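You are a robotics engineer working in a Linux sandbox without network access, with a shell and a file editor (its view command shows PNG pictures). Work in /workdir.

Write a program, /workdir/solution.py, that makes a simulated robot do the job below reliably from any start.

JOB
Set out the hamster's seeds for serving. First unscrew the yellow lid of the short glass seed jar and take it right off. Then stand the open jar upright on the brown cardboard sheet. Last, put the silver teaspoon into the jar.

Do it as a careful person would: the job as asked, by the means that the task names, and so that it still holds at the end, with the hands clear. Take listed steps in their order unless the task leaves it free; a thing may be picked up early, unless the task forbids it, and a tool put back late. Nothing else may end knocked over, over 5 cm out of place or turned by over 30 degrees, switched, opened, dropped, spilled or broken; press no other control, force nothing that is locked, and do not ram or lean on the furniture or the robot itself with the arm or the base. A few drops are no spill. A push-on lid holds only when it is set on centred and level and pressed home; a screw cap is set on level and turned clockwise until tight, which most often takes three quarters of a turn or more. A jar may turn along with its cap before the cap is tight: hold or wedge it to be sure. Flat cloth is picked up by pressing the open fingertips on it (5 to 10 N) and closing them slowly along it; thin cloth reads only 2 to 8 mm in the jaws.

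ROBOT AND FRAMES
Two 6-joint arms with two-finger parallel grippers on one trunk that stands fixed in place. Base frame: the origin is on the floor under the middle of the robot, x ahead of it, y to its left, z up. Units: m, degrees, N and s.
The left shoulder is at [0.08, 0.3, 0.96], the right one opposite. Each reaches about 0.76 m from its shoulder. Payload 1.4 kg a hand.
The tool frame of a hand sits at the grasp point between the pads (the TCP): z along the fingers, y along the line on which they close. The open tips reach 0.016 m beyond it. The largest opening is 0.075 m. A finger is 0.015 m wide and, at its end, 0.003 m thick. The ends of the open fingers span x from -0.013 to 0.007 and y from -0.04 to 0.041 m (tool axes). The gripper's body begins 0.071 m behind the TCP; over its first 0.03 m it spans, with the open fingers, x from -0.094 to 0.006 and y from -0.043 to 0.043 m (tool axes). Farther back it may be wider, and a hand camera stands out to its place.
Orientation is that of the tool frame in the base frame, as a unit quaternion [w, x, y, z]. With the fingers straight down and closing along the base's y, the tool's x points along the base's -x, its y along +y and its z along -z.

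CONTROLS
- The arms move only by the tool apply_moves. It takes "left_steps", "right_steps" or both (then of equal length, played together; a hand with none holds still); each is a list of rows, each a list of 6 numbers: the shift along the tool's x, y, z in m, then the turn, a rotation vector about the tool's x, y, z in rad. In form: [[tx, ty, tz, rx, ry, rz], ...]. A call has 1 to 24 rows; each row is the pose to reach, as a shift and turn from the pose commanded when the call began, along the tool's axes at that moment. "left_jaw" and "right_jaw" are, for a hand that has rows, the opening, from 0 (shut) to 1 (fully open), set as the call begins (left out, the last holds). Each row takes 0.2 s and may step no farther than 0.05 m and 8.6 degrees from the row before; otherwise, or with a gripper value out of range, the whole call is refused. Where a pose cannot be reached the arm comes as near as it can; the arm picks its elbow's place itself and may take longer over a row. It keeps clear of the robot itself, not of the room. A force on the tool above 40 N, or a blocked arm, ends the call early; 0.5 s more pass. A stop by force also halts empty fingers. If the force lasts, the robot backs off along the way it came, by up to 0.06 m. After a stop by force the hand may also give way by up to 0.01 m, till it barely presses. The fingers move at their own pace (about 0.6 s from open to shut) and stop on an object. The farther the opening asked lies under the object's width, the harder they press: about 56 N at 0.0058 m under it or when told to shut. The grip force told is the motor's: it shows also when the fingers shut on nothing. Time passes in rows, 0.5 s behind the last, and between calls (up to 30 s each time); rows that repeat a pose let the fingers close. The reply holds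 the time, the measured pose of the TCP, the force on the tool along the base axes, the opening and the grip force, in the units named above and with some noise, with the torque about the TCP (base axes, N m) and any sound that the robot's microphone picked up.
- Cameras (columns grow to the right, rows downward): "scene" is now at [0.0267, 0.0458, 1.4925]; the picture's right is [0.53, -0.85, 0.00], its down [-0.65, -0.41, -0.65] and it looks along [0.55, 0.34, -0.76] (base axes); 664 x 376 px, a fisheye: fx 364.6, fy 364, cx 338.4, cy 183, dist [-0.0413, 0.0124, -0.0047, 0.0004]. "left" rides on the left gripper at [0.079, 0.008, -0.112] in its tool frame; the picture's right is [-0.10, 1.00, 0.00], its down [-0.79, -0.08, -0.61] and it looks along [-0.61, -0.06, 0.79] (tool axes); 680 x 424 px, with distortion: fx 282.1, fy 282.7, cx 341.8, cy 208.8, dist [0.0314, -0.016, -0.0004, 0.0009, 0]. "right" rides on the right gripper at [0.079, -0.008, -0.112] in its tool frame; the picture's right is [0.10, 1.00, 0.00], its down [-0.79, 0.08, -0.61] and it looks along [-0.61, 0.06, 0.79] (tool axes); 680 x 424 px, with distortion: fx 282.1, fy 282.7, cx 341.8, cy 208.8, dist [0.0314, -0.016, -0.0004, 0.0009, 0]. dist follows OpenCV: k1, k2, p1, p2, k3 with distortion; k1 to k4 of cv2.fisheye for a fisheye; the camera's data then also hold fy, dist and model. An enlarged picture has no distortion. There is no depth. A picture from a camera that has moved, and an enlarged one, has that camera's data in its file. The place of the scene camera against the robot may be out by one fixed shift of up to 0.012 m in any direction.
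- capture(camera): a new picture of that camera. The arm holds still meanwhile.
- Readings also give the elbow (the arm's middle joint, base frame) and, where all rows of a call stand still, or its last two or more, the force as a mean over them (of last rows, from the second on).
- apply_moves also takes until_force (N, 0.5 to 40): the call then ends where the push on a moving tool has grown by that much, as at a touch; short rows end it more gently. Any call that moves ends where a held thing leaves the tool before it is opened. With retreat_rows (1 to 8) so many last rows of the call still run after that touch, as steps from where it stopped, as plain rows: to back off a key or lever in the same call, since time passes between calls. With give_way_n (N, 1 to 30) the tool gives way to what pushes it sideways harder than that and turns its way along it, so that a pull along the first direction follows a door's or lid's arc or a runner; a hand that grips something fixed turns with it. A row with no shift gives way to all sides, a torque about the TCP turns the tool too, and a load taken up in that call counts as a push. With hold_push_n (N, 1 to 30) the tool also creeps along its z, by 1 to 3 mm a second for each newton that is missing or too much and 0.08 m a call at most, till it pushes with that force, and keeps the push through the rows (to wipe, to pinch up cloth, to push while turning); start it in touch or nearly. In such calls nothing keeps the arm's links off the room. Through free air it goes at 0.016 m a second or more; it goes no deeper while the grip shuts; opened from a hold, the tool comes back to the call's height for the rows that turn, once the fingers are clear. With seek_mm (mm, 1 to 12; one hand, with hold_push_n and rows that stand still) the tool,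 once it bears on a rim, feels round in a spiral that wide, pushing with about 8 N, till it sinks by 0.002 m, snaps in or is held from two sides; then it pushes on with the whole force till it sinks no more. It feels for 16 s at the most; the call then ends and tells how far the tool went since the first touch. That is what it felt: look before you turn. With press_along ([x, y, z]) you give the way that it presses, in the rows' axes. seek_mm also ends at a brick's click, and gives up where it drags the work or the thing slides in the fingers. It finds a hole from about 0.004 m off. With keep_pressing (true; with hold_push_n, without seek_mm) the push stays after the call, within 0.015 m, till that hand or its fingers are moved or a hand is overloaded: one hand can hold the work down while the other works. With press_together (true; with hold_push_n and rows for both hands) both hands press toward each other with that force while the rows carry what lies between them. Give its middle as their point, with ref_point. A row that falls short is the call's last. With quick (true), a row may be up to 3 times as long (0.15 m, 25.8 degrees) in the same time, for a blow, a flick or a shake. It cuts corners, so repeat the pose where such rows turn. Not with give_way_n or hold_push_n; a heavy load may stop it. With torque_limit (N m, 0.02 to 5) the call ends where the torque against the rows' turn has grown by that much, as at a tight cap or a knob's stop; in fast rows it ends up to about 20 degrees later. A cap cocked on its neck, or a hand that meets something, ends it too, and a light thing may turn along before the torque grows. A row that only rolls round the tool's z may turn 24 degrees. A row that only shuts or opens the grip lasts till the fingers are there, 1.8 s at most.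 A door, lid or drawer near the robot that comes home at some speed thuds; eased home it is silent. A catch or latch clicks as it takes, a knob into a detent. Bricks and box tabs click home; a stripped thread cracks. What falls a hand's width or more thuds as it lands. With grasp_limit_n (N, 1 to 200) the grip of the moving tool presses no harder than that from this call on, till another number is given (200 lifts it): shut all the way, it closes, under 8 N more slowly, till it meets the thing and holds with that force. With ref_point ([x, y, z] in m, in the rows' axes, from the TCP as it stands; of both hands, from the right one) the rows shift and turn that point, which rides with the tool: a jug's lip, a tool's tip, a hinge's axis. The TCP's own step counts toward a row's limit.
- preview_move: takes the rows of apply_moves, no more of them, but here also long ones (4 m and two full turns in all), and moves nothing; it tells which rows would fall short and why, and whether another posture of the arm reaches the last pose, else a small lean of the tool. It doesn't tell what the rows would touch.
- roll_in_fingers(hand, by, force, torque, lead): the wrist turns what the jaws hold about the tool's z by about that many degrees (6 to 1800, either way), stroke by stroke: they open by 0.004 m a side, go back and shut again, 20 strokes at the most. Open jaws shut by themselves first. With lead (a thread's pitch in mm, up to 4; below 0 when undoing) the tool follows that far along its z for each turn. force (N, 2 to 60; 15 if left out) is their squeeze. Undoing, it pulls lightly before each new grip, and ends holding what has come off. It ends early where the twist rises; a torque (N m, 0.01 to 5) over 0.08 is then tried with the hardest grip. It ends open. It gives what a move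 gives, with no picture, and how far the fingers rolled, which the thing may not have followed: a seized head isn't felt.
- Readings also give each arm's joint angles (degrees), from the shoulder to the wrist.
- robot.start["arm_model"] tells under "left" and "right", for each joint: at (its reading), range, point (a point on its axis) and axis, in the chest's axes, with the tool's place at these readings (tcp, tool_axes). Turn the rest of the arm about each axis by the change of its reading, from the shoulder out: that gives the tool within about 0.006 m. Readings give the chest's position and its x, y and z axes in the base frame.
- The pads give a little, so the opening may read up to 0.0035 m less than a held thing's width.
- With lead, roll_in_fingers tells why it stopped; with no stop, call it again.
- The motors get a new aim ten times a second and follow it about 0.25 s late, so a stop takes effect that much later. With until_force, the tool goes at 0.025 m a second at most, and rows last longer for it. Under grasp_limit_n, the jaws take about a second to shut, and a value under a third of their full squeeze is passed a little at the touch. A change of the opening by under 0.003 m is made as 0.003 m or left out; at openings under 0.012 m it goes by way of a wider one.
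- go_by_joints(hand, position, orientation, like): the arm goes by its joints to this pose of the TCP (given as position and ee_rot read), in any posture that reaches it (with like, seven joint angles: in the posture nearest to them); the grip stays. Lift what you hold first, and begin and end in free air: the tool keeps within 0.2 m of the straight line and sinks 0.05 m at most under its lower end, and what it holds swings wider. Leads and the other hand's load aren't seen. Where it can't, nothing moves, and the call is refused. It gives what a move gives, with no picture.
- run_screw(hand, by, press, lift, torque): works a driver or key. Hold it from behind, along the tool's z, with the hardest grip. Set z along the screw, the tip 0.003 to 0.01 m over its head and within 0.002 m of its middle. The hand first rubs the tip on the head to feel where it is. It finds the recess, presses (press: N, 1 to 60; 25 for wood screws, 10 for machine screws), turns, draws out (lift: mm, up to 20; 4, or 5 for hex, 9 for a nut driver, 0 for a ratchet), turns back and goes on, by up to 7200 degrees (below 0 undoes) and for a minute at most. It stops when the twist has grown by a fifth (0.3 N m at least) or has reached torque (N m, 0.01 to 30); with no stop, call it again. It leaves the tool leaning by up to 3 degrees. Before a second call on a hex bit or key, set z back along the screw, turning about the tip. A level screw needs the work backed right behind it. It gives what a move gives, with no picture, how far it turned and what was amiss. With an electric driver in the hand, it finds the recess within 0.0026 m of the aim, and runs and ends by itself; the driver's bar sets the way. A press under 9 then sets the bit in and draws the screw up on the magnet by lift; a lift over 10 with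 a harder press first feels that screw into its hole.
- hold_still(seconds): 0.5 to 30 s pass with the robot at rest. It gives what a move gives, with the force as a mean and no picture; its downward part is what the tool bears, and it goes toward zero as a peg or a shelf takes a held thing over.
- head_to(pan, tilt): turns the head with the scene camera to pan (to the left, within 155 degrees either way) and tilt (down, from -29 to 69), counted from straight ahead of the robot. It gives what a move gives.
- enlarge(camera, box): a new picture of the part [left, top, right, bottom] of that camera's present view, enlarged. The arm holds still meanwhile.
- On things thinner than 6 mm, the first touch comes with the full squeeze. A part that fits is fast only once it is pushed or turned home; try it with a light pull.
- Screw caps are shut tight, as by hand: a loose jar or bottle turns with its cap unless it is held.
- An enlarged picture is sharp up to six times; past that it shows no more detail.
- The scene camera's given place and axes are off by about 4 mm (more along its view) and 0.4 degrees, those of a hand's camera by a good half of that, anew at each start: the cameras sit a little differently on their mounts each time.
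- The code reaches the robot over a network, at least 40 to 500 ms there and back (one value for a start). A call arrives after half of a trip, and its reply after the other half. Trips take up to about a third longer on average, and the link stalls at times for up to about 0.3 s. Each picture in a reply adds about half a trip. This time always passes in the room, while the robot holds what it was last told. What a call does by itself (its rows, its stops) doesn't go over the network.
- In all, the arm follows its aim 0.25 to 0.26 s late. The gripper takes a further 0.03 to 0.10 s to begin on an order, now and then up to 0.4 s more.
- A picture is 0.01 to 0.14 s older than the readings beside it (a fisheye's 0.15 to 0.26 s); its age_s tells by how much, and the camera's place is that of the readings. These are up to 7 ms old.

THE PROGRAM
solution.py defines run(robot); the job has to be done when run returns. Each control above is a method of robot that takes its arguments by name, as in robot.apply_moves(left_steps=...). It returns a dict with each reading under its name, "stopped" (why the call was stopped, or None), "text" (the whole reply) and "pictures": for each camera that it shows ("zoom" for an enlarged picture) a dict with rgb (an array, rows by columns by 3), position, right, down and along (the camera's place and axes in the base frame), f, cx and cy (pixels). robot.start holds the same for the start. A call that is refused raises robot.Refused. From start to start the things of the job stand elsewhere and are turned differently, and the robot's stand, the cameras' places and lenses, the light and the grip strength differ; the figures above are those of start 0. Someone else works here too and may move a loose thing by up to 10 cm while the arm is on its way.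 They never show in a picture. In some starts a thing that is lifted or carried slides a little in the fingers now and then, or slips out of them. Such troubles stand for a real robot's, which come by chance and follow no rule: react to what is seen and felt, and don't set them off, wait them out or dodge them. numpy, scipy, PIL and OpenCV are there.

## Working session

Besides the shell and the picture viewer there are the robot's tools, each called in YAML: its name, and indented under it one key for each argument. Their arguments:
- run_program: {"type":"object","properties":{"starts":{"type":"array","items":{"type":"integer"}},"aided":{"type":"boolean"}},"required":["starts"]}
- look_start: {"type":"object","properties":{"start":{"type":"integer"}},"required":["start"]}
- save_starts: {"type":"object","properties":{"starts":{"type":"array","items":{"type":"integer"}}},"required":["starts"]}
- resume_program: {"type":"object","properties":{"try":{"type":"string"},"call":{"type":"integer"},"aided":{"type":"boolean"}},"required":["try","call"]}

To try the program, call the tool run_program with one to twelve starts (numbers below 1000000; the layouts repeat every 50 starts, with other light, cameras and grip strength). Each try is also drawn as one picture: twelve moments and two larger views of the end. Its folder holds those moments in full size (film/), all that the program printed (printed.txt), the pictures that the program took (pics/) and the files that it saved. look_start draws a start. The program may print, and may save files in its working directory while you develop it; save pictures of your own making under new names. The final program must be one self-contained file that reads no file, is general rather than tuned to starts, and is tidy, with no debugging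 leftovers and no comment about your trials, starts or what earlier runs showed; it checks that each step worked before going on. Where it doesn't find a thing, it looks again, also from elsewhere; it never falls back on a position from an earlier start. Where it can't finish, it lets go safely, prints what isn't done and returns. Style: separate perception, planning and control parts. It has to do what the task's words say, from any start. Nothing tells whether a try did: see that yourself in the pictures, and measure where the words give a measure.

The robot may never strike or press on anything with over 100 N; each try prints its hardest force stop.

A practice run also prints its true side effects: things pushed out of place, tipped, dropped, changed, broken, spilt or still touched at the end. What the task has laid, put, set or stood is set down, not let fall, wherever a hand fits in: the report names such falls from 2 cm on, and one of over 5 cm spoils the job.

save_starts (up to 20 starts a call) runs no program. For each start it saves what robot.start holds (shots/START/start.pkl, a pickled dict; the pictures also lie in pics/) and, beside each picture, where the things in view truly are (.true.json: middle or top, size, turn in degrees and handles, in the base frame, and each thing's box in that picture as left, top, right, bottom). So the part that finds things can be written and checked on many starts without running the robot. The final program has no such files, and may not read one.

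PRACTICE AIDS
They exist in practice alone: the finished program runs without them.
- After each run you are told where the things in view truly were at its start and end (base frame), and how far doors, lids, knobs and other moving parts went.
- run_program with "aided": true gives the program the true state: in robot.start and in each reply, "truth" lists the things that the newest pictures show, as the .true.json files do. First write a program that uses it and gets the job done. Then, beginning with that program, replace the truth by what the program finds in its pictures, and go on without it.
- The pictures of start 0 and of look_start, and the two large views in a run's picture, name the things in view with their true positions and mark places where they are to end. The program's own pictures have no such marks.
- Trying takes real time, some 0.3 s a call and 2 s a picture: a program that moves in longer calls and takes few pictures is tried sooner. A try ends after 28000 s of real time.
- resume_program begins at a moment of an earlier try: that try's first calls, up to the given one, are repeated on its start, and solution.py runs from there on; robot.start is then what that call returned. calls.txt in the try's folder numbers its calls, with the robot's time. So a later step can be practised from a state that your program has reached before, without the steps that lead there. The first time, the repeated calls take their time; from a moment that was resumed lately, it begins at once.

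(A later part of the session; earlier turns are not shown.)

```bash
cd /workdir && cat src/d_planning.py
```

```text
# ======================================================================= planning

PARKED = {hand: Pose(np.array([0.27, y, 0.95]), tool_axes(0, 90)) for hand, y in zip(HANDS, (0.42, -0.40))}
FINGERTIP = np.array([-0.002, 0.0, 0.014])
TRUNK_FRONT, TRUNK_TOP = 0.175, 0.85
# Where a hand stops to look on its way to a grip: so far back along the fingers, and so far up.
BODY_STOPS = ((0.14, 0.0), (0.085, 0.0), (0.05, 0.0))
HOLD_STOPS = ((0.08, 0.11), (0.08, 0.0), (0.05, 0.0))
LID_STOPS = ((0.13, 0.015), (0.085, 0.0), (0.05, 0.0))
LID_GRIP_HEIGHT, LID_LIFT = 0.099, 0.04
HOVER = 0.025

Load = namedtuple("Load", "name pose width")  # a held thing: its pose in the tool frame and the jaws' opening
Opening = namedtuple("Opening", "hold lid_grip first last")  # the lid is swung between two headings
Insertion = namedtuple("Insertion", "axes depth cost")  # the spoon's axes as it goes into the jar, and how deep

LOAD_BALLS = {"jar": np.array([(0, 0, z, JAR_RADIUS) for z in (0.04, 0.07)]),
              "lid": np.c_[ring(0.02, 0.008, np.arange(0, 360, 45)), np.full(8, 0.008)],
              "spoon": SPOON_BALLS}
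POSTS = {  # upright cylinders (x, y, top, radius) that cover a standing thing
    "jar": np.array([(0, 0, LID_TOP, JAR_RADIUS)]),
    "lid": np.array([(0, 0, 0.016, LID_RADIUS)]),
    "sheet": np.c_[box((-0.042, 0, 0.042), (-0.029, 0.029), (SHEET_THICKNESS,)), np.full(6, 0.032)],
    "spoon": np.maximum(SPOON_BALLS + [0, 0, 0.002, 0], [-1, 0, 0, 0.008]),
}


class Grip(namedtuple("Grip", "hand heading pitch height")):
    """A way to take the jar or its lid."""

    def pose(self, foot):
        return Pose(foot + self.height * UP - 0.003 * level(self.heading), tool_axes(self.heading, self.pitch))

    def stops(self, foot, stops):
        return [shifted(backed(self.pose(foot), back), up * UP) for back, up in stops]


class Pinch(namedtuple("Pinch", "hand along skew pitch backward")):
    """A way to take the lying spoon: where along it, how far askew, and whether the bowl points to the wrist."""

    @property
    def opening(self):
        return 0.065 if self.along > 0.02 else 0.04

    def pose(self, spoon):
        R = spoon.R @ tool_axes(180 * self.backward + self.skew, self.pitch)
        return Pose(placed(spoon, np.array([self.along, 0, 0.003])) - R @ FINGERTIP, R)

    def lookout(self, spoon):
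        """A pose from which the hand's camera has the whole spoon in view."""
        return backed(Pose(spoon.p, self.pose(spoon).R), 0.12)

    def held(self):
        """The spoon's pose in the tool frame once the pads have squared it up."""
        lying = Pose(np.zeros(3), np.eye(3))
        return relative(self._replace(skew=0).pose(lying), lying)


def ball_gap(a, b):
    return (np.linalg.norm(a[:, None, :3] - b[:, :3], axis=2) - a[:, None, 3] - b[:, 3]).min()


def corner_gap(outward, radii):
    """How far balls lie from a solid corner, given how far their middles lie beyond each of its faces."""
    return (np.linalg.norm(np.maximum(outward, 0), axis=-1) + np.minimum(outward.max(-1), 0) - radii).min()


def longest_run(values, step):
    """The ends of the longest stretch of values that follow each other by `step`."""
    runs = np.split(np.array(values), np.flatnonzero(np.diff(values) != step) + 1)
    run = max(runs, key=len)
    return (run[0], run[-1]) if len(run) else (0, 0)


def spoon_in_jar(insertion, foot, depth):
    """The spoon's pose with its tip so far below the jar's mouth, leaning as much over the rim as into the jar."""
    down = insertion.axes[:, 0]
    tip = foot + (JAR_HEIGHT - depth) * UP + max(depth, 0) / 2 * down * [1, 1, 0] / -down[2]
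    return Pose(tip - insertion.axes @ SPOON_TIP, insertion.axes)


def holding(thing, held):
    """The tool's pose that gives a held thing this pose."""
    R = thing.R @ held.R.T
    return Pose(thing.p - R @ held.p, R)


class Room:
    """What the arms have to keep clear of: the table, the known things on it and all other clutter."""

    CELL = 0.01

    def __init__(self, belief):
        self.belief, self.things, self.field = belief, set(), np.ones((1, 1, 1))

    def map_clutter(self, heights):
        solid = heights.T[..., None] > np.arange(0.5, 40) * self.CELL
        if solid.any():
            self.field = (ndimage.distance_transform_edt(~solid) - 0.5) * self.CELL

    def spot(self, xy):
        return at(xy, self.belief["table"][2])

    def inland(self, points):
        return within(self.belief.pose("table"), points)[..., :2].min()

    def table_gap(self, balls):
        return corner_gap(within(self.belief.pose("table"), balls[:, :3]) * [-1, -1, 1], balls[:, 3])

    def thing_gap(self, balls, without=()):
        cells = (balls[:, :3] - self.spot(WORK_AREA[0])) / self.CELL
        gaps = [(ndimage.map_coordinates(self.field, cells.T, order=1, mode="nearest") - balls[:, 3]).min()]
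        for name in self.things.difference(without):
            posts = placed(self.belief.pose(name), POSTS[name])
            aside = np.linalg.norm(balls[:, None, :2] - posts[:, :2], axis=2) - posts[:, 3]
            gaps.append(corner_gap(np.stack([aside, balls[:, None, 2] - posts[:, 2]], -1), balls[:, None, 3]))
        return min(gaps)

    def room_around(self, points, without=()):
        """How far places on the table lie from anything on it."""
        points = np.atleast_2d(points)
        return self.thing_gap(np.c_[points[:, :2], np.tile([self.belief["table"][2], 0], (len(points), 1))], without)

    def spots(self, step):
        grid = [self.spot(xy) for xy in itertools.product(*(np.arange(*span, step) for span in WORK_AREA.T))]
        return [spot for spot in grid if self.inland(spot) > 0.05]


class Planner:
    """Chooses grips, places and ways that the arms can reach without touching anything else."""

    def __init__(self, rig, room):
        self.rig, self.room, self.belief = rig, room, room.belief

    # ---- postures

    def balls(self, hand, q, pose, opening):
        return np.vstack([placed(pose, hand_balls(opening)), arm_balls(self.rig.arms[hand].kinematics, q)])

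    def other_arm(self, hand):
        other = HANDS[hand == "left"]
        return self.balls(other, self.rig.joints(other), self.rig.pose(other), self.rig.opening(other))

    def clearance(self, hand, q, pose, opening, other, without=(), load=None):
        """The least room that a posture leaves; fingertips and loads may rest on the table."""
        balls = self.balls(hand, q, pose, opening)
        resting = np.linalg.norm(balls[:, :3] - pose.p, axis=1) < 0.032 + opening / 4
        if load:
            balls = np.vstack([balls, placed(chained(pose, load.pose), LOAD_BALLS[load.name])])
            resting = np.pad(resting, (0, len(balls) - len(resting)), constant_values=True)
        outer = balls[np.linalg.norm(balls[:, :3] - self.rig.arms[hand].kinematics.base, axis=1) > 0.16]
        return min(self.room.table_gap(balls[~resting]), self.room.table_gap(balls[resting] * [1, 1, 1, 0]) + 0.012,
                   self.room.thing_gap(balls, without) - 0.002, ball_gap(balls, other) - 0.006,
                   corner_gap(outer[:, [0, 2]] - [TRUNK_FRONT, TRUNK_TOP], outer[:, 3]))

    def fits(self, hand, poses, opening=JAW_SPAN, without=(), other=None, load=None, margin=0.005):
        """Whether the hand can be at each of these poses."""
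        arm, postures = self.rig.arms[hand], []
        for pose in poses:
            if arm.kinematics.inverse(pose)[1] < 0:
                return False
            q, slack = arm.joints_for(self.belief, pose)
            if slack < 3:
                return False
            postures.append(q)
        other = self.other_arm(hand) if other is None else other
        return all(self.clearance(hand, q, pose, opening, other, without, load) > margin
                   for q, pose in zip(postures, poses))

    def headings(self, hand, place, widest=60):
        """Headings for a hand at a place, the straightest first."""
        straight_on = heading_of(place - self.rig.arms[hand].kinematics.base)
        return [straight_on + turn_by for turn_by in sorted(range(-widest, widest + 1, 10), key=abs)]

    def route(self, hand, goal):
        """Joint postures that lead clear of everything to a pose."""
        arm, other = self.rig.arms[hand], self.other_arm(hand)
        opening, load = self.rig.opening(hand), self.rig.loads.get(hand)
        ends = [self.rig.pose(hand), goal]
        inward = [unit((arm.kinematics.base - end.p) * [1, 1, 0]) for end in ends]
        poses = [*ends, PARKED[hand], *(shifted(end, up * UP + back * way) for end, way in zip(ends, inward)
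                                        for up, back in ((0.05, 0), (0.11, 0), (0.11, 0.06), (0.18, 0.08)))]
        solved = [arm.joints_for(self.belief, pose) for pose in poses]
        if solved[1][1] < 0:
            raise Trouble(f"the {hand} hand cannot reach its goal")
        stops = [self.rig.joints(hand), solved[1][0], *(q for q, slack in solved[2:] if slack > 1)]
        tight = [self.clearance(hand, q, end, opening, other, load=load) - 0.004 for q, end in zip(stops, ends)]

        def is_clear(q):
            pose = arm.corrector(q, arm.kinematics.forward(q))(self.belief)
            needed = min([0.025, *(room for room, end in zip(tight, ends) if gap(pose, end)[0] < 0.12)])
            return self.clearance(hand, q, pose, opening, other, load=load) > needed

        queue, reached = [(0.0, [0])], set()
        while queue:
            cost, way = heapq.heappop(queue)
            if way[-1] in reached or (len(way) > 1 and not all(map(is_clear, arm.sweep(*(stops[i] for i in way[-2:]))))):
                continue
            if way[-1] == 1:
                return [q for a, b in zip(way, way[1:]) for q in arm.sweep(stops[a], stops[b])]
            reached.add(way[-1])
            for i in set(range(len(stops))) - reached:
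                heapq.heappush(queue, (cost + 5 + np.linalg.norm(stops[i] - stops[way[-1]]), way + [i]))
        raise Trouble(f"there is no clear way for the {hand} hand")

    # ---- carrying the jar

    def body_grip(self, hand, foot, pitch, stops=BODY_STOPS):
        grips = (Grip(hand, heading, pitch, 0.055) for heading in self.headings(hand, foot))
        return next((grip for grip in grips
                     if self.fits(hand, [grip.pose(foot), *grip.stops(foot, stops)], without={"jar"})), None)

    def jar_grip(self, start, end):
        """A grip with which one hand can take the jar at one place and stand it at another."""
        for pitch, hand in itertools.product((35, 42, 28, 50), HANDS[::-1]):
            grip = self.body_grip(hand, start, pitch)
            if grip and self.body_grip(hand, end, pitch, BODY_STOPS[1:]):
                return grip
        return None

    def carry(self, grip, start, end):
        """Tool poses that take the held jar just over the table, round other things if they can, else over them."""
        last = self.body_grip(grip.hand, end, grip.pitch, BODY_STOPS[1:])
        if not last:
            raise Trouble("the jar's new place is out of reach")
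        ignored = {"jar", "sheet"}
        needed = min(JAR_RADIUS + 0.015, *(self.room.room_around(p, ignored) - 0.002 for p in (start, end)))
        bends = sorted([(start + end) / 2, *self.room.spots(0.03)],
                       key=lambda p: np.linalg.norm(p - start) + np.linalg.norm(p - end))
        for rise, choices in ((0.012, bends[:120]), (0.032, bends[:30])):
            for bend in choices:
                feet = np.vstack([np.linspace(start, bend, 8), np.linspace(bend, end, 8)[1:]])
                feet[:, 2] = max(start[2], end[2]) + rise
                if self.room.room_around(feet, ignored if rise < 0.02 else self.room.things) < needed:
                    continue
                gone = np.r_[0, np.cumsum(np.linalg.norm(np.diff(feet, axis=0), axis=1))]
                poses = [grip._replace(heading=grip.heading + (last.heading - grip.heading) * part).pose(foot)
                         for foot, part in zip(feet, gone / (gone[-1] + 1e-9))]
                if self.fits(grip.hand, poses, without={"jar"}, margin=0.003):
                    return poses, last
        raise Trouble("there is no way to carry the jar")

    def place_on_sheet(self):
        """The free place nearest to the sheet's middle, or None."""
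        sheet = self.belief.pose("sheet")
        offsets = box(np.linspace(-0.024, 0.024, 7), np.linspace(-0.01, 0.01, 3), (SHEET_THICKNESS,))
        places = placed(sheet, offsets[np.argsort(np.linalg.norm(offsets, axis=1))])
        return next((p for p in places if self.room.inland(p) > 0.04
                     and self.room.room_around(p, {"jar", "sheet"}) > JAR_RADIUS + 0.008), None)

    # ---- opening the jar

    def opening(self, foot):
        """How the right hand can hold the jar low down, its camera beside the table, while the left swings the lid."""
        holds = [Grip("right", heading, 6, 0.026) for heading in range(0, 101, 8)]
        holds = [hold for hold in holds
                 if self.fits("right", [hold.pose(foot), *hold.stops(foot, HOLD_STOPS)], without={"jar"}, margin=0.009)]
        plans = []
        for pitch in (30, 22) if holds else ():
            swept = {}
            for heading in range(-150, 60, 5):
                pose = Grip("left", heading, pitch, LID_GRIP_HEIGHT).pose(foot)
                if self.fits("left", [pose, shifted(pose, LID_LIFT * UP)], without={"jar"}):
                    swept[heading] = self.balls("left", self.rig.arms["left"].joints_for(self.belief, pose)[0], pose, JAW_SPAN)
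            for hold in holds:
                pose = hold.pose(foot)
                holder = self.balls("right", self.rig.arms["right"].joints_for(self.belief, pose)[0], pose, 2 * JAR_RADIUS)
                first, last = longest_run([h for h, balls in swept.items() if ball_gap(balls, holder) > 0.018], 5)
                spare = max(last - first - 100, 0) / 2
                lid_grip = Grip("left", (first + last) / 2, pitch, LID_GRIP_HEIGHT)
                if last - first >= 35 and self.fits("left", lid_grip.stops(foot, LID_STOPS), without={"jar"}, other=holder):
                    plans.append((last - first, Opening(hold, lid_grip, first + spare, last - spare)))
            if plans and max(swing for swing, _ in plans) >= 70:
                break
        return max(plans, key=lambda plan: plan[0])[1] if plans else None

    def opening_spot(self, foot, ignored=()):
        """A place near the table's edge where the jar can be opened, and the swing that it allows; or None."""
        table, best = self.belief.pose("table"), None
        spots = [placed(table, np.array([*xy, 0])) for along in np.arange(0.065, 0.33, 0.025)
                 for xy in ((along, 0.065), (0.065, along + 0.025))]
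        for spot in sorted(spots, key=lambda p: np.linalg.norm(p - foot)):
            if self.room.room_around(spot, {"jar", *ignored}) < JAR_RADIUS + 0.03 or not self.jar_grip(foot, spot):
                continue
            plan = self.opening(spot)
            if plan and (not best or plan.last - plan.first > best[1] + 10):
                best = spot, plan.last - plan.first
                if best[1] >= 90:
                    break
        return best

    def lid_place(self, hand):
        """A tool pose that lays the held lid on a free part of the table, out of the jar's way to the sheet."""
        jar, load = self.belief.pose("jar").p, self.rig.loads[hand]
        lane = np.linspace(jar, self.belief.pose("sheet").p, 20)
        for apart in (0.09, 0.0):
            for spot in sorted(self.room.spots(0.025), key=lambda p: np.linalg.norm(p - jar)):
                if (np.linalg.norm(lane - spot, axis=1).min() < apart or np.linalg.norm(spot - jar) < 0.11
                        or self.room.room_around(spot) < LID_RADIUS + 0.035):
                    continue
                for heading in self.headings(hand, spot, 30):
                    pose = Grip(hand, heading, 45, 0.019).pose(spot)
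                    if self.fits(hand, [pose, shifted(pose, 0.06 * UP)], load=load, margin=0.004):
                        return pose
        raise Trouble("there is no free place for the lid")

    # ---- the spoon

    def can_pinch(self, pinch, spoon):
        pose = pinch.pose(spoon)
        return (self.fits(pinch.hand, [pose, shifted(pose, HOVER * UP)], pinch.opening, {"spoon", "sheet"}, margin=0.002)
                and self.fits(pinch.hand, [pinch.lookout(spoon)], without={"spoon"}, margin=0.015))

    def can_insert(self, hand, held, insertion):
        """Whether the hand can make this insertion, with the bowl in the scene camera's sight on the way."""
        foot, reach = self.belief.pose("jar").p, np.linalg.norm(placed(held, SPOON_TIP) - FINGERTIP)
        spoons = [spoon_in_jar(insertion, foot, depth) for depth in (insertion.depth, -HOVER, insertion.depth / 2)]
        poses = [holding(spoon, held) for spoon in spoons]
        if insertion.depth > reach * -insertion.axes[2, 0] - 0.018 or not self.fits(
                hand, [*poses, backed(poses[0], 0.05)], 0.03, {"spoon"}, margin=0.004):
            return False
        sight = np.linspace(placed(spoons[1], BOWL), self.rig.scene_place, 100)
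        arm = self.balls(hand, self.rig.arms[hand].joints_for(self.belief, poses[1])[0], poses[1], 0.01)
        return ball_gap(np.c_[sight, np.zeros(len(sight))], arm) > 0.025

    def insertion(self, hand, held):
        """The most upright way in which the hand can stand a spoon that it holds like this in the jar, or None."""
        foot, kinematics = self.belief.pose("jar").p, self.rig.arms[hand].kinematics
        for lean, depth in ((0, 0.09), (9, 0.09), (18, 0.085), (26, 0.074)):
            plans = []
            for azimuth, spin in itertools.product(range(0, 360, 30) if lean else [0], range(0, 360, 12)):
                plan = Insertion(about("z", azimuth) @ about("y", 90 - lean) @ about("x", spin), depth, lean)
                slack = min(kinematics.inverse(holding(spoon_in_jar(plan, foot, d), held))[1] for d in (depth, -HOVER))
                if slack > 7:
                    plans.append(plan._replace(cost=lean - min(slack, 20) / 2))
            for plan in sorted(plans, key=lambda p: p.cost):
                if self.can_insert(hand, held, plan):
                    return plan
        return None

    def serving_pinch(self, spoon, known):
        """The pinch on the handle from which the spoon goes into the jar best, or None; `known` keeps insertions."""
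        choices = []
        for hand, backward, pitch in itertools.product(HANDS, (False, True), (70, 60, 80, 50, 90)):
            pinch = Pinch(hand, -0.045, 0, pitch, backward)
            if self.can_pinch(pinch, spoon):
                if pinch not in known:
                    known[pinch] = self.insertion(hand, pinch.held())
                if known[pinch]:
                    choices.append((known[pinch].cost + abs(pitch - 70) / 5, pinch))
                    if choices[-1][0] < 0:
                        break
        return min(choices)[1] if choices else None

    def spoon_places(self, pinch, near):
        """Free poses on the table at which the spoon can be laid from this pinch, the nearest first."""
        held = pinch.held()
        for spot in sorted(self.room.spots(0.035), key=lambda p: np.linalg.norm(p - near)):
            if self.room.room_around(spot, {"spoon"}) < 0.04:
                continue
            for heading in self.headings(pinch.hand, spot, 90)[::3]:
                spoon = Pose(spot, about("z", heading + 180 * pinch.backward))
                line, pose = placed(spoon, SPOON_BALLS[:, :3]), holding(spoon, held)
                if (self.room.inland(line) > 0.025 and self.room.room_around(line, {"spoon"}) > 0.04
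                        and self.fits(pinch.hand, [pose, shifted(pose, 2 * HOVER * UP)], pinch.opening, {"spoon"}, margin=0.002)):
                    yield spoon

    def spoon_rest(self, hand):
        """A tool pose that lays the held spoon back on the table."""
        held = self.rig.loads[hand].pose
        axis, along = held.R[:, 0], within(held, FINGERTIP)[0]
        pinch = Pinch(hand, along, 0, np.degrees(np.arctan2(abs(axis[0]), -np.sign(axis[0]) * axis[2])), axis[0] > 0)
        for spoon in self.spoon_places(pinch._replace(pitch=max(pinch.pitch, 46)), self.rig.pose(hand).p):
            return pinch._replace(pitch=max(pinch.pitch, 46)).pose(spoon)
        raise Trouble("there is no free place for the spoon")

    def spoon_move(self, is_good):
        """A pinch anywhere on the spoon and a better pose to lay it at."""
        spoon = self.belief.pose("spoon")
        pinches = [Pinch(*values) for values in itertools.product(
            HANDS, (-0.02, 0.005, BOWL[0]), (0, -15, 15, -30, 30, -45, 45), (70, 60, 52, 46, 43), (False, True))]
        pinches.sort(key=lambda p: abs(p.skew) + (70 - p.pitch) / 2 + 25 * (p.along > 0.02))
        for pinch in itertools.islice((p for p in pinches if self.can_pinch(p, spoon)), 6):
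            for place in itertools.islice(self.spoon_places(pinch, self.room.spot((0.44, 0.0))), 60):
                if is_good(place):
                    return pinch, place
        raise Trouble("the spoon cannot be laid anywhere better")
```

```bash
cd /workdir && cat src/c_perception.py src/e_control.py
```

```text
# ======================================================================= perception: pictures

WORK_AREA = np.array([[0.24, -0.42], [0.86, 0.56]])


def sample(image, pixels, outside=0.0):
    pixels = np.asarray(pixels, np.float32)
    flat = pixels.reshape(-1, pixels.shape[-2], 2)
    values = cv2.remap(image.astype(np.float32, copy=False), flat[..., 0], flat[..., 1], cv2.INTER_LINEAR,
                       borderValue=[outside] * 3)
    return values.reshape(pixels.shape[:-1] + image.shape[2:])


def ramp(x, low, high):
    return np.clip((x - low) / (high - low), 0, 1)


def disc(radius):
    return cv2.getStructuringElement(cv2.MORPH_ELLIPSE, (2 * int(round(radius)) + 1,) * 2)


def silhouette(size, parts):
    """The mask of convex parts that are given by the pixels of their corners."""
    mask = np.zeros(size, np.uint8)
    for corners in parts:
        cv2.fillConvexPoly(mask, cv2.convexHull(np.round(np.clip(corners, -3000, 3000)).astype(np.int32)), 1)
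    return mask


def warmth(rgb):
    return (rgb[..., 0] - rgb[..., 2]) / (rgb[..., 0] + rgb[..., 2] + 0.04)


def yellowness(rgb):
    red, green = rgb[..., 0], rgb[..., 1]
    return ramp(warmth(rgb) + 0.12 * ramp(green, 0.65, 0.8), 0.42, 0.55) * ramp(green / (red + 0.01), 0.4, 0.5) * ramp(red, 0.07, 0.14)


def tanness(rgb):
    red, green = rgb[..., 0], rgb[..., 1]
    return ramp(warmth(rgb), 0.09, 0.17) * ramp(red, 0.3, 0.45) * ramp(red - green, -0.03, 0.0)


def colourfulness(rgb):
    return np.ptp(rgb, axis=-1) / (rgb.max(-1) + 0.15)


def paleness(rgb):
    return ramp(rgb.min(-1), 0.5, 0.7) * ramp(colourfulness(rgb), 0.2, 0.12)


class View:
    """A picture with its colours balanced, its camera as a function of the belief, and what is hidden in it."""

    def __init__(self, picture, correct, names):
        self.lens, self.names = Lens(picture), list(names)
        axes = np.array([picture["right"], picture["down"], picture["along"]]).T
        self.told = Pose(np.asarray(picture["position"], float), Rotation.from_matrix(axes).as_matrix())
        self.correct = correct
        rgb = cv2.GaussianBlur(picture["rgb"].astype(np.float32), (0, 0), 0.7)
        palest = rgb.min(2)
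        self.rgb = rgb / np.maximum(np.median(rgb[palest >= np.percentile(palest, 88)], axis=0), 40)
        self.open = np.ones(palest.shape, np.float32)

    def camera(self, belief):
        return Camera(*self.correct(belief, self.told), self.lens)

    def behind(self, belief, parts=(), balls=()):
        """A copy of the view in which these convex parts and balls hide what is behind them."""
        camera, hulls = self.camera(belief), []
        for corners in parts:
            edges = ((corners[:, None] + corners) / 2).reshape(-1, 3)
            edges = edges[within(camera, edges)[:, 2] > 0.01]
            if len(edges) > 2:
                hulls.append(camera.project(edges))
        for ball in balls:
            ray = ball[:3] - camera.p
            if unit(ray) @ camera.R[:, 2] > 0.4 and np.linalg.norm(ray) > 2 * ball[3]:
                across = unit(np.cross(ray, camera.R[:, 1]))
                hulls.append(camera.project(ball[:3] + ring(ball[3], 0)[:, :2] @ [across, np.cross(across, unit(ray))]))
        view = copy.copy(self)
        view.open = self.open * (1 - cv2.dilate(silhouette(self.open.shape, hulls), disc(4)))
        return view


class TopView:
    """A view redrawn from straight above, true to scale at one height over the table (rows: y, columns: x)."""

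    def __init__(self, view, belief, height, area=WORK_AREA, cell=0.002):
        self.camera, self.origin, self.cell = view.camera(belief), area[0], cell
        xs, ys = (np.arange(low, high, cell) for low, high in area.T)
        self.places = np.stack(np.meshgrid(xs, ys, belief["table"][2] + height), -1)[:, :, 0]
        pixels = self.camera.project(self.places)
        ahead = unit(self.places - self.camera.p) @ self.camera.R[:, 2] > 0.55
        self.rgb, self.open = sample(view.rgb, pixels), (sample(view.open, pixels) > 0.99) & ahead
        self.inland = within(belief.pose("table"), self.places)[..., :2].min(-1)

    def stamp(self, parts):
        reach = int(0.11 / self.cell)
        return silhouette((2 * reach + 1,) * 2, [part[:, :2] / self.cell + reach for part in parts])

    def search(self, inside, around, shape, margin, turns=(0,), weight=1.0):
        """The place on the table and the turn (degrees) at which a shape fits best, and how well (up to 1)."""
        pixel, degrees, score = best_match(inside, around, self.open, shape, margin / self.cell, turns,
                                           weight * (self.inland > 0))
        return Sighting(self.origin + pixel * self.cell, degrees, score)


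Sighting = namedtuple("Sighting", "xy yaw score")


def best_match(inside, around, seen, shape, margin, turns, weight):
    """The pixel and turn at which a shape best lies on `inside` and a border around it on `around`, and that score."""
    border = cv2.dilate(shape, disc(2 * margin)) - cv2.dilate(shape, disc(margin))
    pairs = [(np.where(seen, image, unseen).astype(np.float32), mask.astype(np.float32) / mask.sum())
             for image, unseen, mask in ((inside, 0.3, shape), (1.5 * (around - 1), -0.2, border))]
    matches = []
    for degrees in turns:
        spin = cv2.getRotationMatrix2D([len(shape) // 2] * 2, -float(degrees), 1)
        scores = weight * sum(cv2.filter2D(image, -1, cv2.warpAffine(mask, spin, mask.shape), borderType=cv2.BORDER_CONSTANT)
                              for image, mask in pairs)
        row, column = np.unravel_index(np.argmax(scores), scores.shape)
        matches.append((np.array([column, row]), degrees, scores[row, column]))
    return max(matches, key=lambda match: match[2])


# ======================================================================= perception: finding things

def sight_table(view, belief):
    """The x and y of the near right corner of the pale table top."""
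    top = TopView(view, belief, 0.0, cell=0.004)
    pale = cv2.morphologyEx(((paleness(top.rgb) > 0.6) & top.open).astype(np.uint8), cv2.MORPH_OPEN, disc(3))
    labels, count = ndimage.label(pale)
    if not count:
        return None
    table = labels == np.argmax(np.bincount(labels.ravel())[1:]) + 1
    near = np.percentile(table.argmax(1)[table.any(1)], 30)
    right = np.percentile(table.argmax(0)[table.any(0)], 30)
    return top.origin + np.array([near, right]) * top.cell


def seeds_beneath(view, top, height):
    """For each place of a top view, how surely dark seeds show where a jar's shoulder would be."""
    shoulders = top.places + 0.028 * unit((top.camera.p - top.places) * [1, 1, 0]) + (0.072 - height) * UP
    light = sample(view.rgb, top.camera.project(shoulders)).mean(-1)
    return ramp(cv2.erode(cv2.blur(light, (3, 3)), disc(2)), 0.55, 0.35)


def sight_shut_jar(view, belief):
    top = TopView(view, belief, 0.092)
    return top.search(yellowness(top.rgb), ramp(colourfulness(top.rgb), 0.45, 0.3), top.stamp(SHAPES["lid"]), 0.008,
                      weight=seeds_beneath(view, top, 0.092))


def sight_open_jar(view, belief):
    top = TopView(view, belief, COLLAR_HEIGHT)
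    streaks = ramp(cv2.morphologyEx(warmth(top.rgb), cv2.MORPH_TOPHAT, disc(2)), 0.06, 0.2) * ramp(top.rgb[..., 0], 0.15, 0.3)
    collar = top.stamp([ring(COLLAR_RADIUS + 0.001, 0)]) - top.stamp([ring(COLLAR_RADIUS - 0.002, 0)])
    return top.search(cv2.dilate(streaks, disc(1)), (1 - streaks) * (1 - yellowness(top.rgb)), collar, 0.004,
                      weight=seeds_beneath(view, top, COLLAR_HEIGHT))


def sight_lid(view, belief):
    top = TopView(view, belief, 0.008)
    return top.search(yellowness(top.rgb), paleness(top.rgb), top.stamp(SHAPES["lid"]), 0.008)


def sight_sheet(view, belief):
    top = TopView(view, belief, SHEET_THICKNESS, cell=0.003)
    top.open &= top.inland > 0
    return top.search(tanness(top.rgb), paleness(top.rgb), top.stamp(SHAPES["sheet"]), 0.007, range(0, 180, 6))


def sight_spoon(view, belief, near=None):
    """Looks all over the table, or more closely around an earlier pose."""
    if near is None:
        top, turns = TopView(view, belief, 0.007), range(0, 360, 5)
    else:
        top = TopView(view, belief, 0.007, near.p[:2] + [[-0.12], [0.12]], 0.001)
        turns = heading_of(near.R[:, 0]) + np.arange(-16, 17, 2)
    top.open &= top.inland > 0.004
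    light = top.rgb.mean(-1)
    ground = cv2.morphologyEx(light, cv2.MORPH_CLOSE, np.ones((int(0.045 / top.cell),) * 2, np.uint8))
    rough = cv2.morphologyEx(light, cv2.MORPH_GRADIENT, disc(0.002 / top.cell))
    steel = ramp(np.maximum(ground - light, rough) / (ground + 0.05), 0.1, 0.35) * ramp(colourfulness(top.rgb), 0.4, 0.25)
    return top.search(steel, (1 - steel) * ramp(light, 0.3, 0.5), top.stamp(SHAPES["spoon"]), 0.007, turns)


def clutter_heights(view, belief, cell=0.01):
    """How high something may stand at each place of the work area: up to where bare table shows behind it."""
    top = TopView(view, belief, 0.0, cell=cell)
    covered = cv2.morphologyEx(((paleness(view.rgb) < 0.4) * view.open).astype(np.uint8), cv2.MORPH_OPEN, disc(1))
    standing, heights = top.open & (top.inland > 0.012), np.zeros(top.open.shape)
    for height in np.arange(0, 0.25, cell):
        standing &= sample(covered, top.camera.project(top.places + height * UP), outside=1.0) > 0.5
        heights += cell * standing
    return heights


def change(view, earlier):
    """How surely each pixel shows something that an earlier picture of the same view lacks, soft shadows aside."""
    ratio = np.log((view.rgb + 0.1) / (earlier.rgb + 0.1))
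    shade = cv2.medianBlur(np.clip(128 + 80 * ratio.mean(-1), 0, 255).astype(np.uint8), 121) / 80 - 1.6
    return ramp(np.abs(ratio - shade[..., None]).max(-1), 0.1, 0.3)


def sight_spoon_aloft(view, earlier, belief, spoon, reach):
    """The pixel of the spoon's bowl within about `reach` of where this pose puts it, and how well it matched."""
    camera = view.camera(belief)
    bowl, scale = camera.project(placed(spoon, BOWL)), view.lens.focal[0] / np.linalg.norm(spoon.p - camera.p)
    half = int(0.1 * scale)
    shape = silhouette((2 * half + 1,) * 2,
                       [camera.project(placed(spoon, part)) - bowl + half for part in SHAPES["spoon"][2:]])
    away = np.linalg.norm(np.moveaxis(np.indices(view.open.shape)[::-1], 0, -1) - bowl, axis=-1) / scale
    new = change(view, earlier)
    pixel, _, score = best_match(new, 1 - new, view.open, shape, 0.003 * scale, range(-24, 25, 4),
                                 np.maximum(1 - 0.3 * (away / reach) ** 2, 0))
    return pixel, score


def handle_over_jar(view, earlier, belief):
    """How well something new that sticks out of the jar's mouth shows, leaning in whichever way (up to 1)."""
    heights = np.linspace(0.004, 0.026, 12)[:, None]
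    lines = np.array([(JAR_HEIGHT + heights) * UP + (out + heights * out / 0.04) * level(azimuth)
                      for azimuth in range(0, 360, 8) for out in np.arange(0, 0.025, 0.003)])
    return sample(change(view, earlier) * view.open, view.camera(belief).project(placed(belief.pose("jar"), lines))).mean(1).max()


# ======================================================================= perception: fitting outlines

class Outline:
    """The visible border of a thing. `curves` gives, in the thing's frame, lines of points with a point
    on their inner side; `member` is 1 on the thing; `contrast` drops across its border."""

    least_drop, least_share, searched = 0.06, 0.45, True

    @staticmethod
    def response(image, pixels, steps):
        return sample(image, pixels - steps) - sample(image, pixels + steps)

    def trace(self, belief, camera):
        """Border points in the thing's frame, their pixels and the outward normals in the picture."""
        pose = belief.pose(self.name)
        points, pixels, normals = [np.zeros((0, 3))], [np.zeros((0, 2))], [np.zeros((0, 2))]
        for line, inner in self.curves(within(pose, camera.p)):
            seen = camera.project(placed(pose, line))
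            normal = unit(np.gradient(seen, axis=0))[:, ::-1] * [1, -1]
            inward = camera.project(placed(pose, line + 0.002 * unit(inner - line))) - seen
            ahead = unit(placed(pose, line) - camera.p) @ camera.R[:, 2] > 0.55
            points.append(line[ahead])
            pixels.append(seen[ahead])
            normals.append((normal * -np.sign((normal * inward).sum(1, keepdims=True)))[ahead])
        return [np.concatenate(v) for v in (points, pixels, normals)]


class LidOutline(Outline):
    """The lid on the jar, together with the collar under it."""

    name, inset = "jar", 2
    member = staticmethod(yellowness)

    @staticmethod
    def contrast(rgb):
        return rgb[..., 0] - 2 * rgb[..., 2]

    @staticmethod
    def curves(eye):
        facing, middle = heading_of(eye), (LID_BOTTOM + LID_TOP) / 2 * UP
        half = np.degrees(np.arccos(min(LID_RADIUS / (np.hypot(*eye[:2]) + 1e-9), 1)))
        near = facing + np.linspace(-0.88, 0.88, 20) * half
        far = facing + 180 + np.linspace(-0.92, 0.92, 24) * (180 - half)
        curves = [(ring(LID_RADIUS, LID_TOP, far if eye[2] > LID_TOP else near), middle)]
        if half > 25:
            curves.append((ring(COLLAR_RADIUS + 0.0015, COLLAR_HEIGHT - 0.001, near), middle))
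            curves += [(np.linspace(ring(LID_RADIUS, LID_BOTTOM + 0.003, side), ring(LID_RADIUS, LID_TOP - 0.003, side), 8),
                        middle) for side in (facing - half, facing + half)]
        return curves


class CollarOutline(Outline):
    """The collar of the open jar: a thin line, not a border."""

    name, inset = "jar", 0
    contrast = staticmethod(warmth)

    @staticmethod
    def member(rgb):
        return ramp(warmth(rgb), 0.1, 0.5)

    @staticmethod
    def response(image, pixels, steps):
        depth = steps + 2.5 * unit(steps)
        return sample(image, pixels) - (sample(image, pixels - depth) + sample(image, pixels + depth)) / 2

    @staticmethod
    def curves(eye):
        return [(ring(COLLAR_RADIUS, COLLAR_HEIGHT, np.arange(0, 360, 6)), COLLAR_HEIGHT * UP)]


class SheetOutline(Outline):
    name, inset = "sheet", 2
    member = staticmethod(tanness)

    @staticmethod
    def contrast(rgb):
        return rgb[..., 0] - rgb[..., 2]

    @staticmethod
    def curves(eye):
        corners = np.array([[1, 1, 1], [1, -1, 1], [-1, -1, 1], [-1, 1, 1], [1, 1, 1]]) * at(SHEET_SIZE / 2, SHEET_THICKNESS)
        if eye[2] < 0.2 * np.linalg.norm(eye):
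            return []
        return [(np.linspace(a, b, 18)[1:-1], SHEET_THICKNESS * UP) for a, b in zip(corners, corners[1:])]


class EdgeOutline(Outline):
    """One of the two table edges that meet at its near right corner."""

    name, inset = "table", 2
    member = staticmethod(paleness)
    least_drop, least_share, searched = 0.12, 0.3, False

    def __init__(self, axis, length):
        self.line = np.linspace(0.02, length, int(length * 90))[:, None] * np.eye(3)[axis]

    @staticmethod
    def contrast(rgb):
        return rgb.min(-1)

    def curves(self, eye):
        return [(self.line, self.line + [0.01, 0.01, 0])] if eye[2] > 0.04 else []


def best_shift(view, outline, member, pixels, normals, reach):
    """The shift of an outline in the picture at which it best borders on its colour."""
    steps = np.arange(-reach, reach + 1, max(1.0, reach / 20))
    shifts = np.stack(np.meshgrid(steps, steps), -1).reshape(-1, 1, 2)
    score = (outline.response(member, pixels + shifts, (2.5 + reach / 15) * normals)
             * sample(view.open, pixels + shifts)).mean(1)
    return shifts[np.argmax(score - 0.02 * np.linalg.norm(shifts[:, 0], axis=1) / reach), 0]


def find_edges(view, outline, member, contrast, pixels, normals, window):
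    """How far out along each normal the border lies, whether it was found, and whether it was in view."""
    steps, normals = np.arange(-window, window + 0.1, 0.25), normals[:, None]
    track = pixels[:, None] + normals * steps[:, None]
    drop = outline.response(contrast, track, normals)
    on_thing = sample(member, track - outline.inset * normals)
    best, rows = np.argmax(drop * on_thing, axis=1), np.arange(len(pixels))
    near = np.clip(best[:, None] + np.arange(-5, 6), 0, len(steps) - 1)
    weight = np.maximum(drop[rows[:, None], near] - 0.6 * drop[rows, best, None], 1e-9)
    offsets = (steps[near] * weight).sum(1) / weight.sum(1)
    visible = sample(view.open, pixels[:, None] + normals * [[-3], [0], [3]]).min(1) > 0.9
    found = (visible & (drop[rows, best] > outline.least_drop) & (on_thing[rows, best] > 0.4)
             & (best > 0) & (best < len(steps) - 1))
    return offsets, found, visible


def fit_outlines(belief, view, outlines):
    """Fit the belief to the borders seen in a picture. Returns the fitted belief, how far that is from the old
    one (in standard deviations), and for each outline in view the share of it that was met."""
    images = {o: (o.member(view.rgb), o.contrast(view.rgb)) for o in outlines}
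    guess, P, shares, surprise = belief.having(belief.x.copy()), belief.P, {}, 0.0
    for stage, window in enumerate((7, 6, 4, 3, 2.5)):
        traces = [(o, *o.trace(guess, view.camera(guess))) for o in outlines]
        traces, blocks, shares = [t for t in traces if len(t[1]) >= 8], [], {}
        if not traces:
            break

        def outward(b):
            camera = view.camera(b)
            return np.concatenate([(camera.project(placed(b.pose(o.name), points)) * normals).sum(1)
                                   for o, points, _, normals in traces])
        slopes = guess.slopes(outward, [*view.names, "table", *(o.name for o in outlines)])[1]
        for (outline, _, pixels, normals), rows in zip(traces, np.split(slopes, np.cumsum([len(t[1]) for t in traces]))):
            doubt = np.sqrt(((rows @ P) * rows).sum(1)).mean()
            shift, width = np.zeros(2), window
            if outline.searched and stage == 0:
                shift = best_shift(view, outline, images[outline][0], pixels, normals, np.clip(3.5 * doubt, 12, 70))
            elif not outline.searched:
                if stage == 0 and blocks:
                    continue
                width = np.clip(3 * doubt, window, 25)
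            offsets, found, visible = find_edges(view, outline, *images[outline], pixels + shift, normals, width)
            if visible.sum() < max(8, 0.3 * len(visible) * outline.searched):
                continue
            shares[outline] = (found & (np.abs(offsets) < 1.5)).sum() / visible.sum()
            if found.sum() >= max(6, outline.least_share * visible.sum()):
                blocks.append((rows[found], (offsets + normals @ shift)[found]))
        if not blocks:
            break
        rows, offsets = (np.concatenate(v) for v in zip(*blocks))
        group = np.concatenate([np.full(len(b[1]), i) for i, b in enumerate(blocks)])
        misfit, scale = offsets + rows @ (guess.x - belief.x), np.ones(len(offsets))
        for _ in range(4):
            noise = np.diag(scale * 1.2 ** 2) + 0.5 ** 2 * (group[:, None] == group)
            x, P = belief.solved(rows, misfit, noise)
            scale = 1 + ((misfit - rows @ (x - belief.x)) / (window / 3)) ** 4
        guess = belief.having(x)
        surprise = np.sqrt(max((x - belief.x) @ np.linalg.pinv(belief.P, 1e-12, True) @ (x - belief.x), 0))
    guess.P = P
    return guess, surprise, shares


# ======================================================================= control

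FRICTION_BAND = np.array([0.15, 0.55, 0.5, 0.3, 0.3, 0.25])  # degrees by which a moving joint trails its aim


class Stopped(Trouble):
    """A move ended early."""


class Rig:
    """The robot with its latest readings, moved and looked through in true (believed) coordinates."""

    def __init__(self, robot, belief):
        self.robot, self.belief, self.state = robot, belief, robot.start
        chest = np.array(robot.start["chest position"])
        self.arms = {hand: ArmModel(hand, Kinematics(robot.start["arm_model"][hand], chest), belief)
                     for hand in HANDS}
        self.lead = {hand: np.zeros(6) for hand in HANDS}
        self.loads = {}
        self.scene_place = np.array(robot.start["pictures"]["scene"]["position"])

    def call(self, name, **arguments):
        before = {hand: self.joints(hand) for hand in HANDS}
        try:
            reply = getattr(self.robot, name)(**arguments)
        except self.robot.Refused as refusal:
            raise Trouble(f"{name} was refused: {refusal}") from refusal
        if "left_position" in reply:
            self.state = reply
            for hand in HANDS:
                self.arms[hand].travelled(self.belief, np.abs(self.joints(hand) - before[hand]).max())
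        return reply

    # ---- readings

    def joints(self, hand):
        return np.array(self.state[f"{hand}_joint angles"])[self.arms[hand].kinematics.real]

    def reading(self, hand):
        w, x, y, z = self.state[f"{hand}_ee_rot"]
        return Pose(np.array(self.state[f"{hand}_position"]), Rotation.from_quat([x, y, z, w]).as_matrix())

    def true_pose(self, hand):
        """The tool's true pose as a function of the belief."""
        return self.arms[hand].corrector(self.joints(hand), self.reading(hand))

    def pose(self, hand):
        return self.true_pose(hand)(self.belief)

    def opening(self, hand):
        return self.state[f"{hand}_grip_width"]

    # ---- pictures

    def hand_view(self, hand):
        picture = self.call("capture", camera=hand)["pictures"][hand]
        arm, read, true_pose = self.arms[hand], self.reading(hand), self.true_pose(hand)

        def correct(belief, told):
            return chained(true_pose(belief), nudged(relative(read, told), belief[arm.mount]))
        return self.past_robot(View(picture, correct, arm.names), own=hand)

    def scene_view(self, box=None):
        if box is None:
            picture = self.call("capture", camera="scene")["pictures"]["scene"]
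        else:
            picture = self.call("enlarge", camera="scene", box=box)["pictures"]["zoom"]
        self.scene_place = np.array(picture["position"])
        return self.past_robot(View(picture, lambda belief, told: nudged(told, belief["scene"]), ["scene"]))

    def past_robot(self, view, own=None):
        parts, balls = [], []
        for hand in HANDS:
            pose, opening, load = self.pose(hand), self.opening(hand), self.loads.get(hand)
            parts += [placed(pose, part) for part in hand_parts(opening)]
            if load and load.name != "spoon":
                parts += [placed(chained(pose, load.pose), part) for part in SHAPES[load.name]]
            if hand != own:
                balls += [*placed(pose, hand_balls(opening)[:4]), *arm_balls(self.arms[hand].kinematics, self.joints(hand))]
        return view.behind(self.belief, parts, balls)

    # ---- moves

    def play(self, hand, postures, **options):
        """Move through joint postures, leading each joint by its friction."""
        kinematics, start = self.arms[hand].kinematics, self.joints(hand)
        lead, aims = self.lead[hand], []
        for q, previous in zip(postures, [start, *postures]):
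            lead = np.clip(lead + 5 * (q - previous), -FRICTION_BAND, FRICTION_BAND)
            aims.append(q + lead - self.lead[hand])
        poses = [kinematics.forward(q) for q in aims + aims[-1:]]
        origin, stopped = kinematics.forward(start), None
        while poses and not stopped:
            chunk, poses = poses[:24], poses[24:]
            rows = [np.r_[step.p, turn_vector(step.R)].tolist() for step in (relative(origin, pose) for pose in chunk)]
            reply = self.call("apply_moves", **{f"{hand}_steps": rows}, **options)
            stopped, origin = reply["stopped"], chunk[-1]
        lag = np.zeros(6) if stopped else self.lead[hand] + aims[-1] - self.joints(hand)
        self.lead[hand] = np.clip(lag, -FRICTION_BAND, FRICTION_BAND)
        self.check_load(hand)
        if stopped:
            raise Stopped(f"the {hand} arm was stopped: {stopped}")

    def check_load(self, hand):
        load = self.loads.get(hand)
        if load and self.opening(hand) < min(0.75 * load.width, load.width - 0.003):
            del self.loads[hand]
            raise Trouble(f"the {load.name} slipped out of the {hand} hand")

    def slide(self, hand, *goals, step=0.02, **options):
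        """Move the tool along straight lines through the goals."""
        corners = [self.pose(hand), *goals]
        solved = [self.arms[hand].joints_for(self.belief, pose)
                  for a, b in zip(corners, corners[1:]) for pose in straight(a, b, step)]
        if min(slack for _, slack in solved) < -6:
            raise Trouble(f"the {hand} hand cannot reach its goal")
        self.play(hand, [q for q, _ in solved], **options)

    def settle(self, hand, goal, near=0.0015):
        """Go to a goal close by, and take out what friction and load leave between the tool and it."""
        for _ in range(4):
            distance, angle = gap(self.pose(hand), goal)
            if distance < near and angle < 1.5:
                return
            self.slide(hand, goal, step=0.008)

    def lower(self, hand, goal, beyond=0.014):
        """Bring the tool down to about the goal in small steps, till something bears it. Tells whether it did."""
        stalls = 0
        for _ in range(16):
            height = self.pose(hand).p[2]
            if height < goal.p[2] - beyond:
                break
            aim = max(height - 0.012, goal.p[2] + 0.004) if height > goal.p[2] + 0.01 else height - 0.004
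            self.slide(hand, Pose(at(goal.p, aim), goal.R), step=0.004)
            stalls = stalls + 1 if height - self.pose(hand).p[2] < 0.0013 else 0
            if stalls >= 2:
                return True
        return False

    def set_jaw(self, hand, opening, force=200.0):
        self.call("apply_moves", **{f"{hand}_steps": [[0.0] * 6] * 2, f"{hand}_jaw": float(opening / JAW_SPAN)},
                  grasp_limit_n=force)
        return self.opening(hand)

    def grasp(self, hand, name, widths, force=200.0):
        """Shut the jaws and check that they stop on something of the right width."""
        if not widths[0] < self.set_jaw(hand, 0.0, force) < widths[1]:
            raise Trouble(f"the {hand} hand missed the {name}")
```

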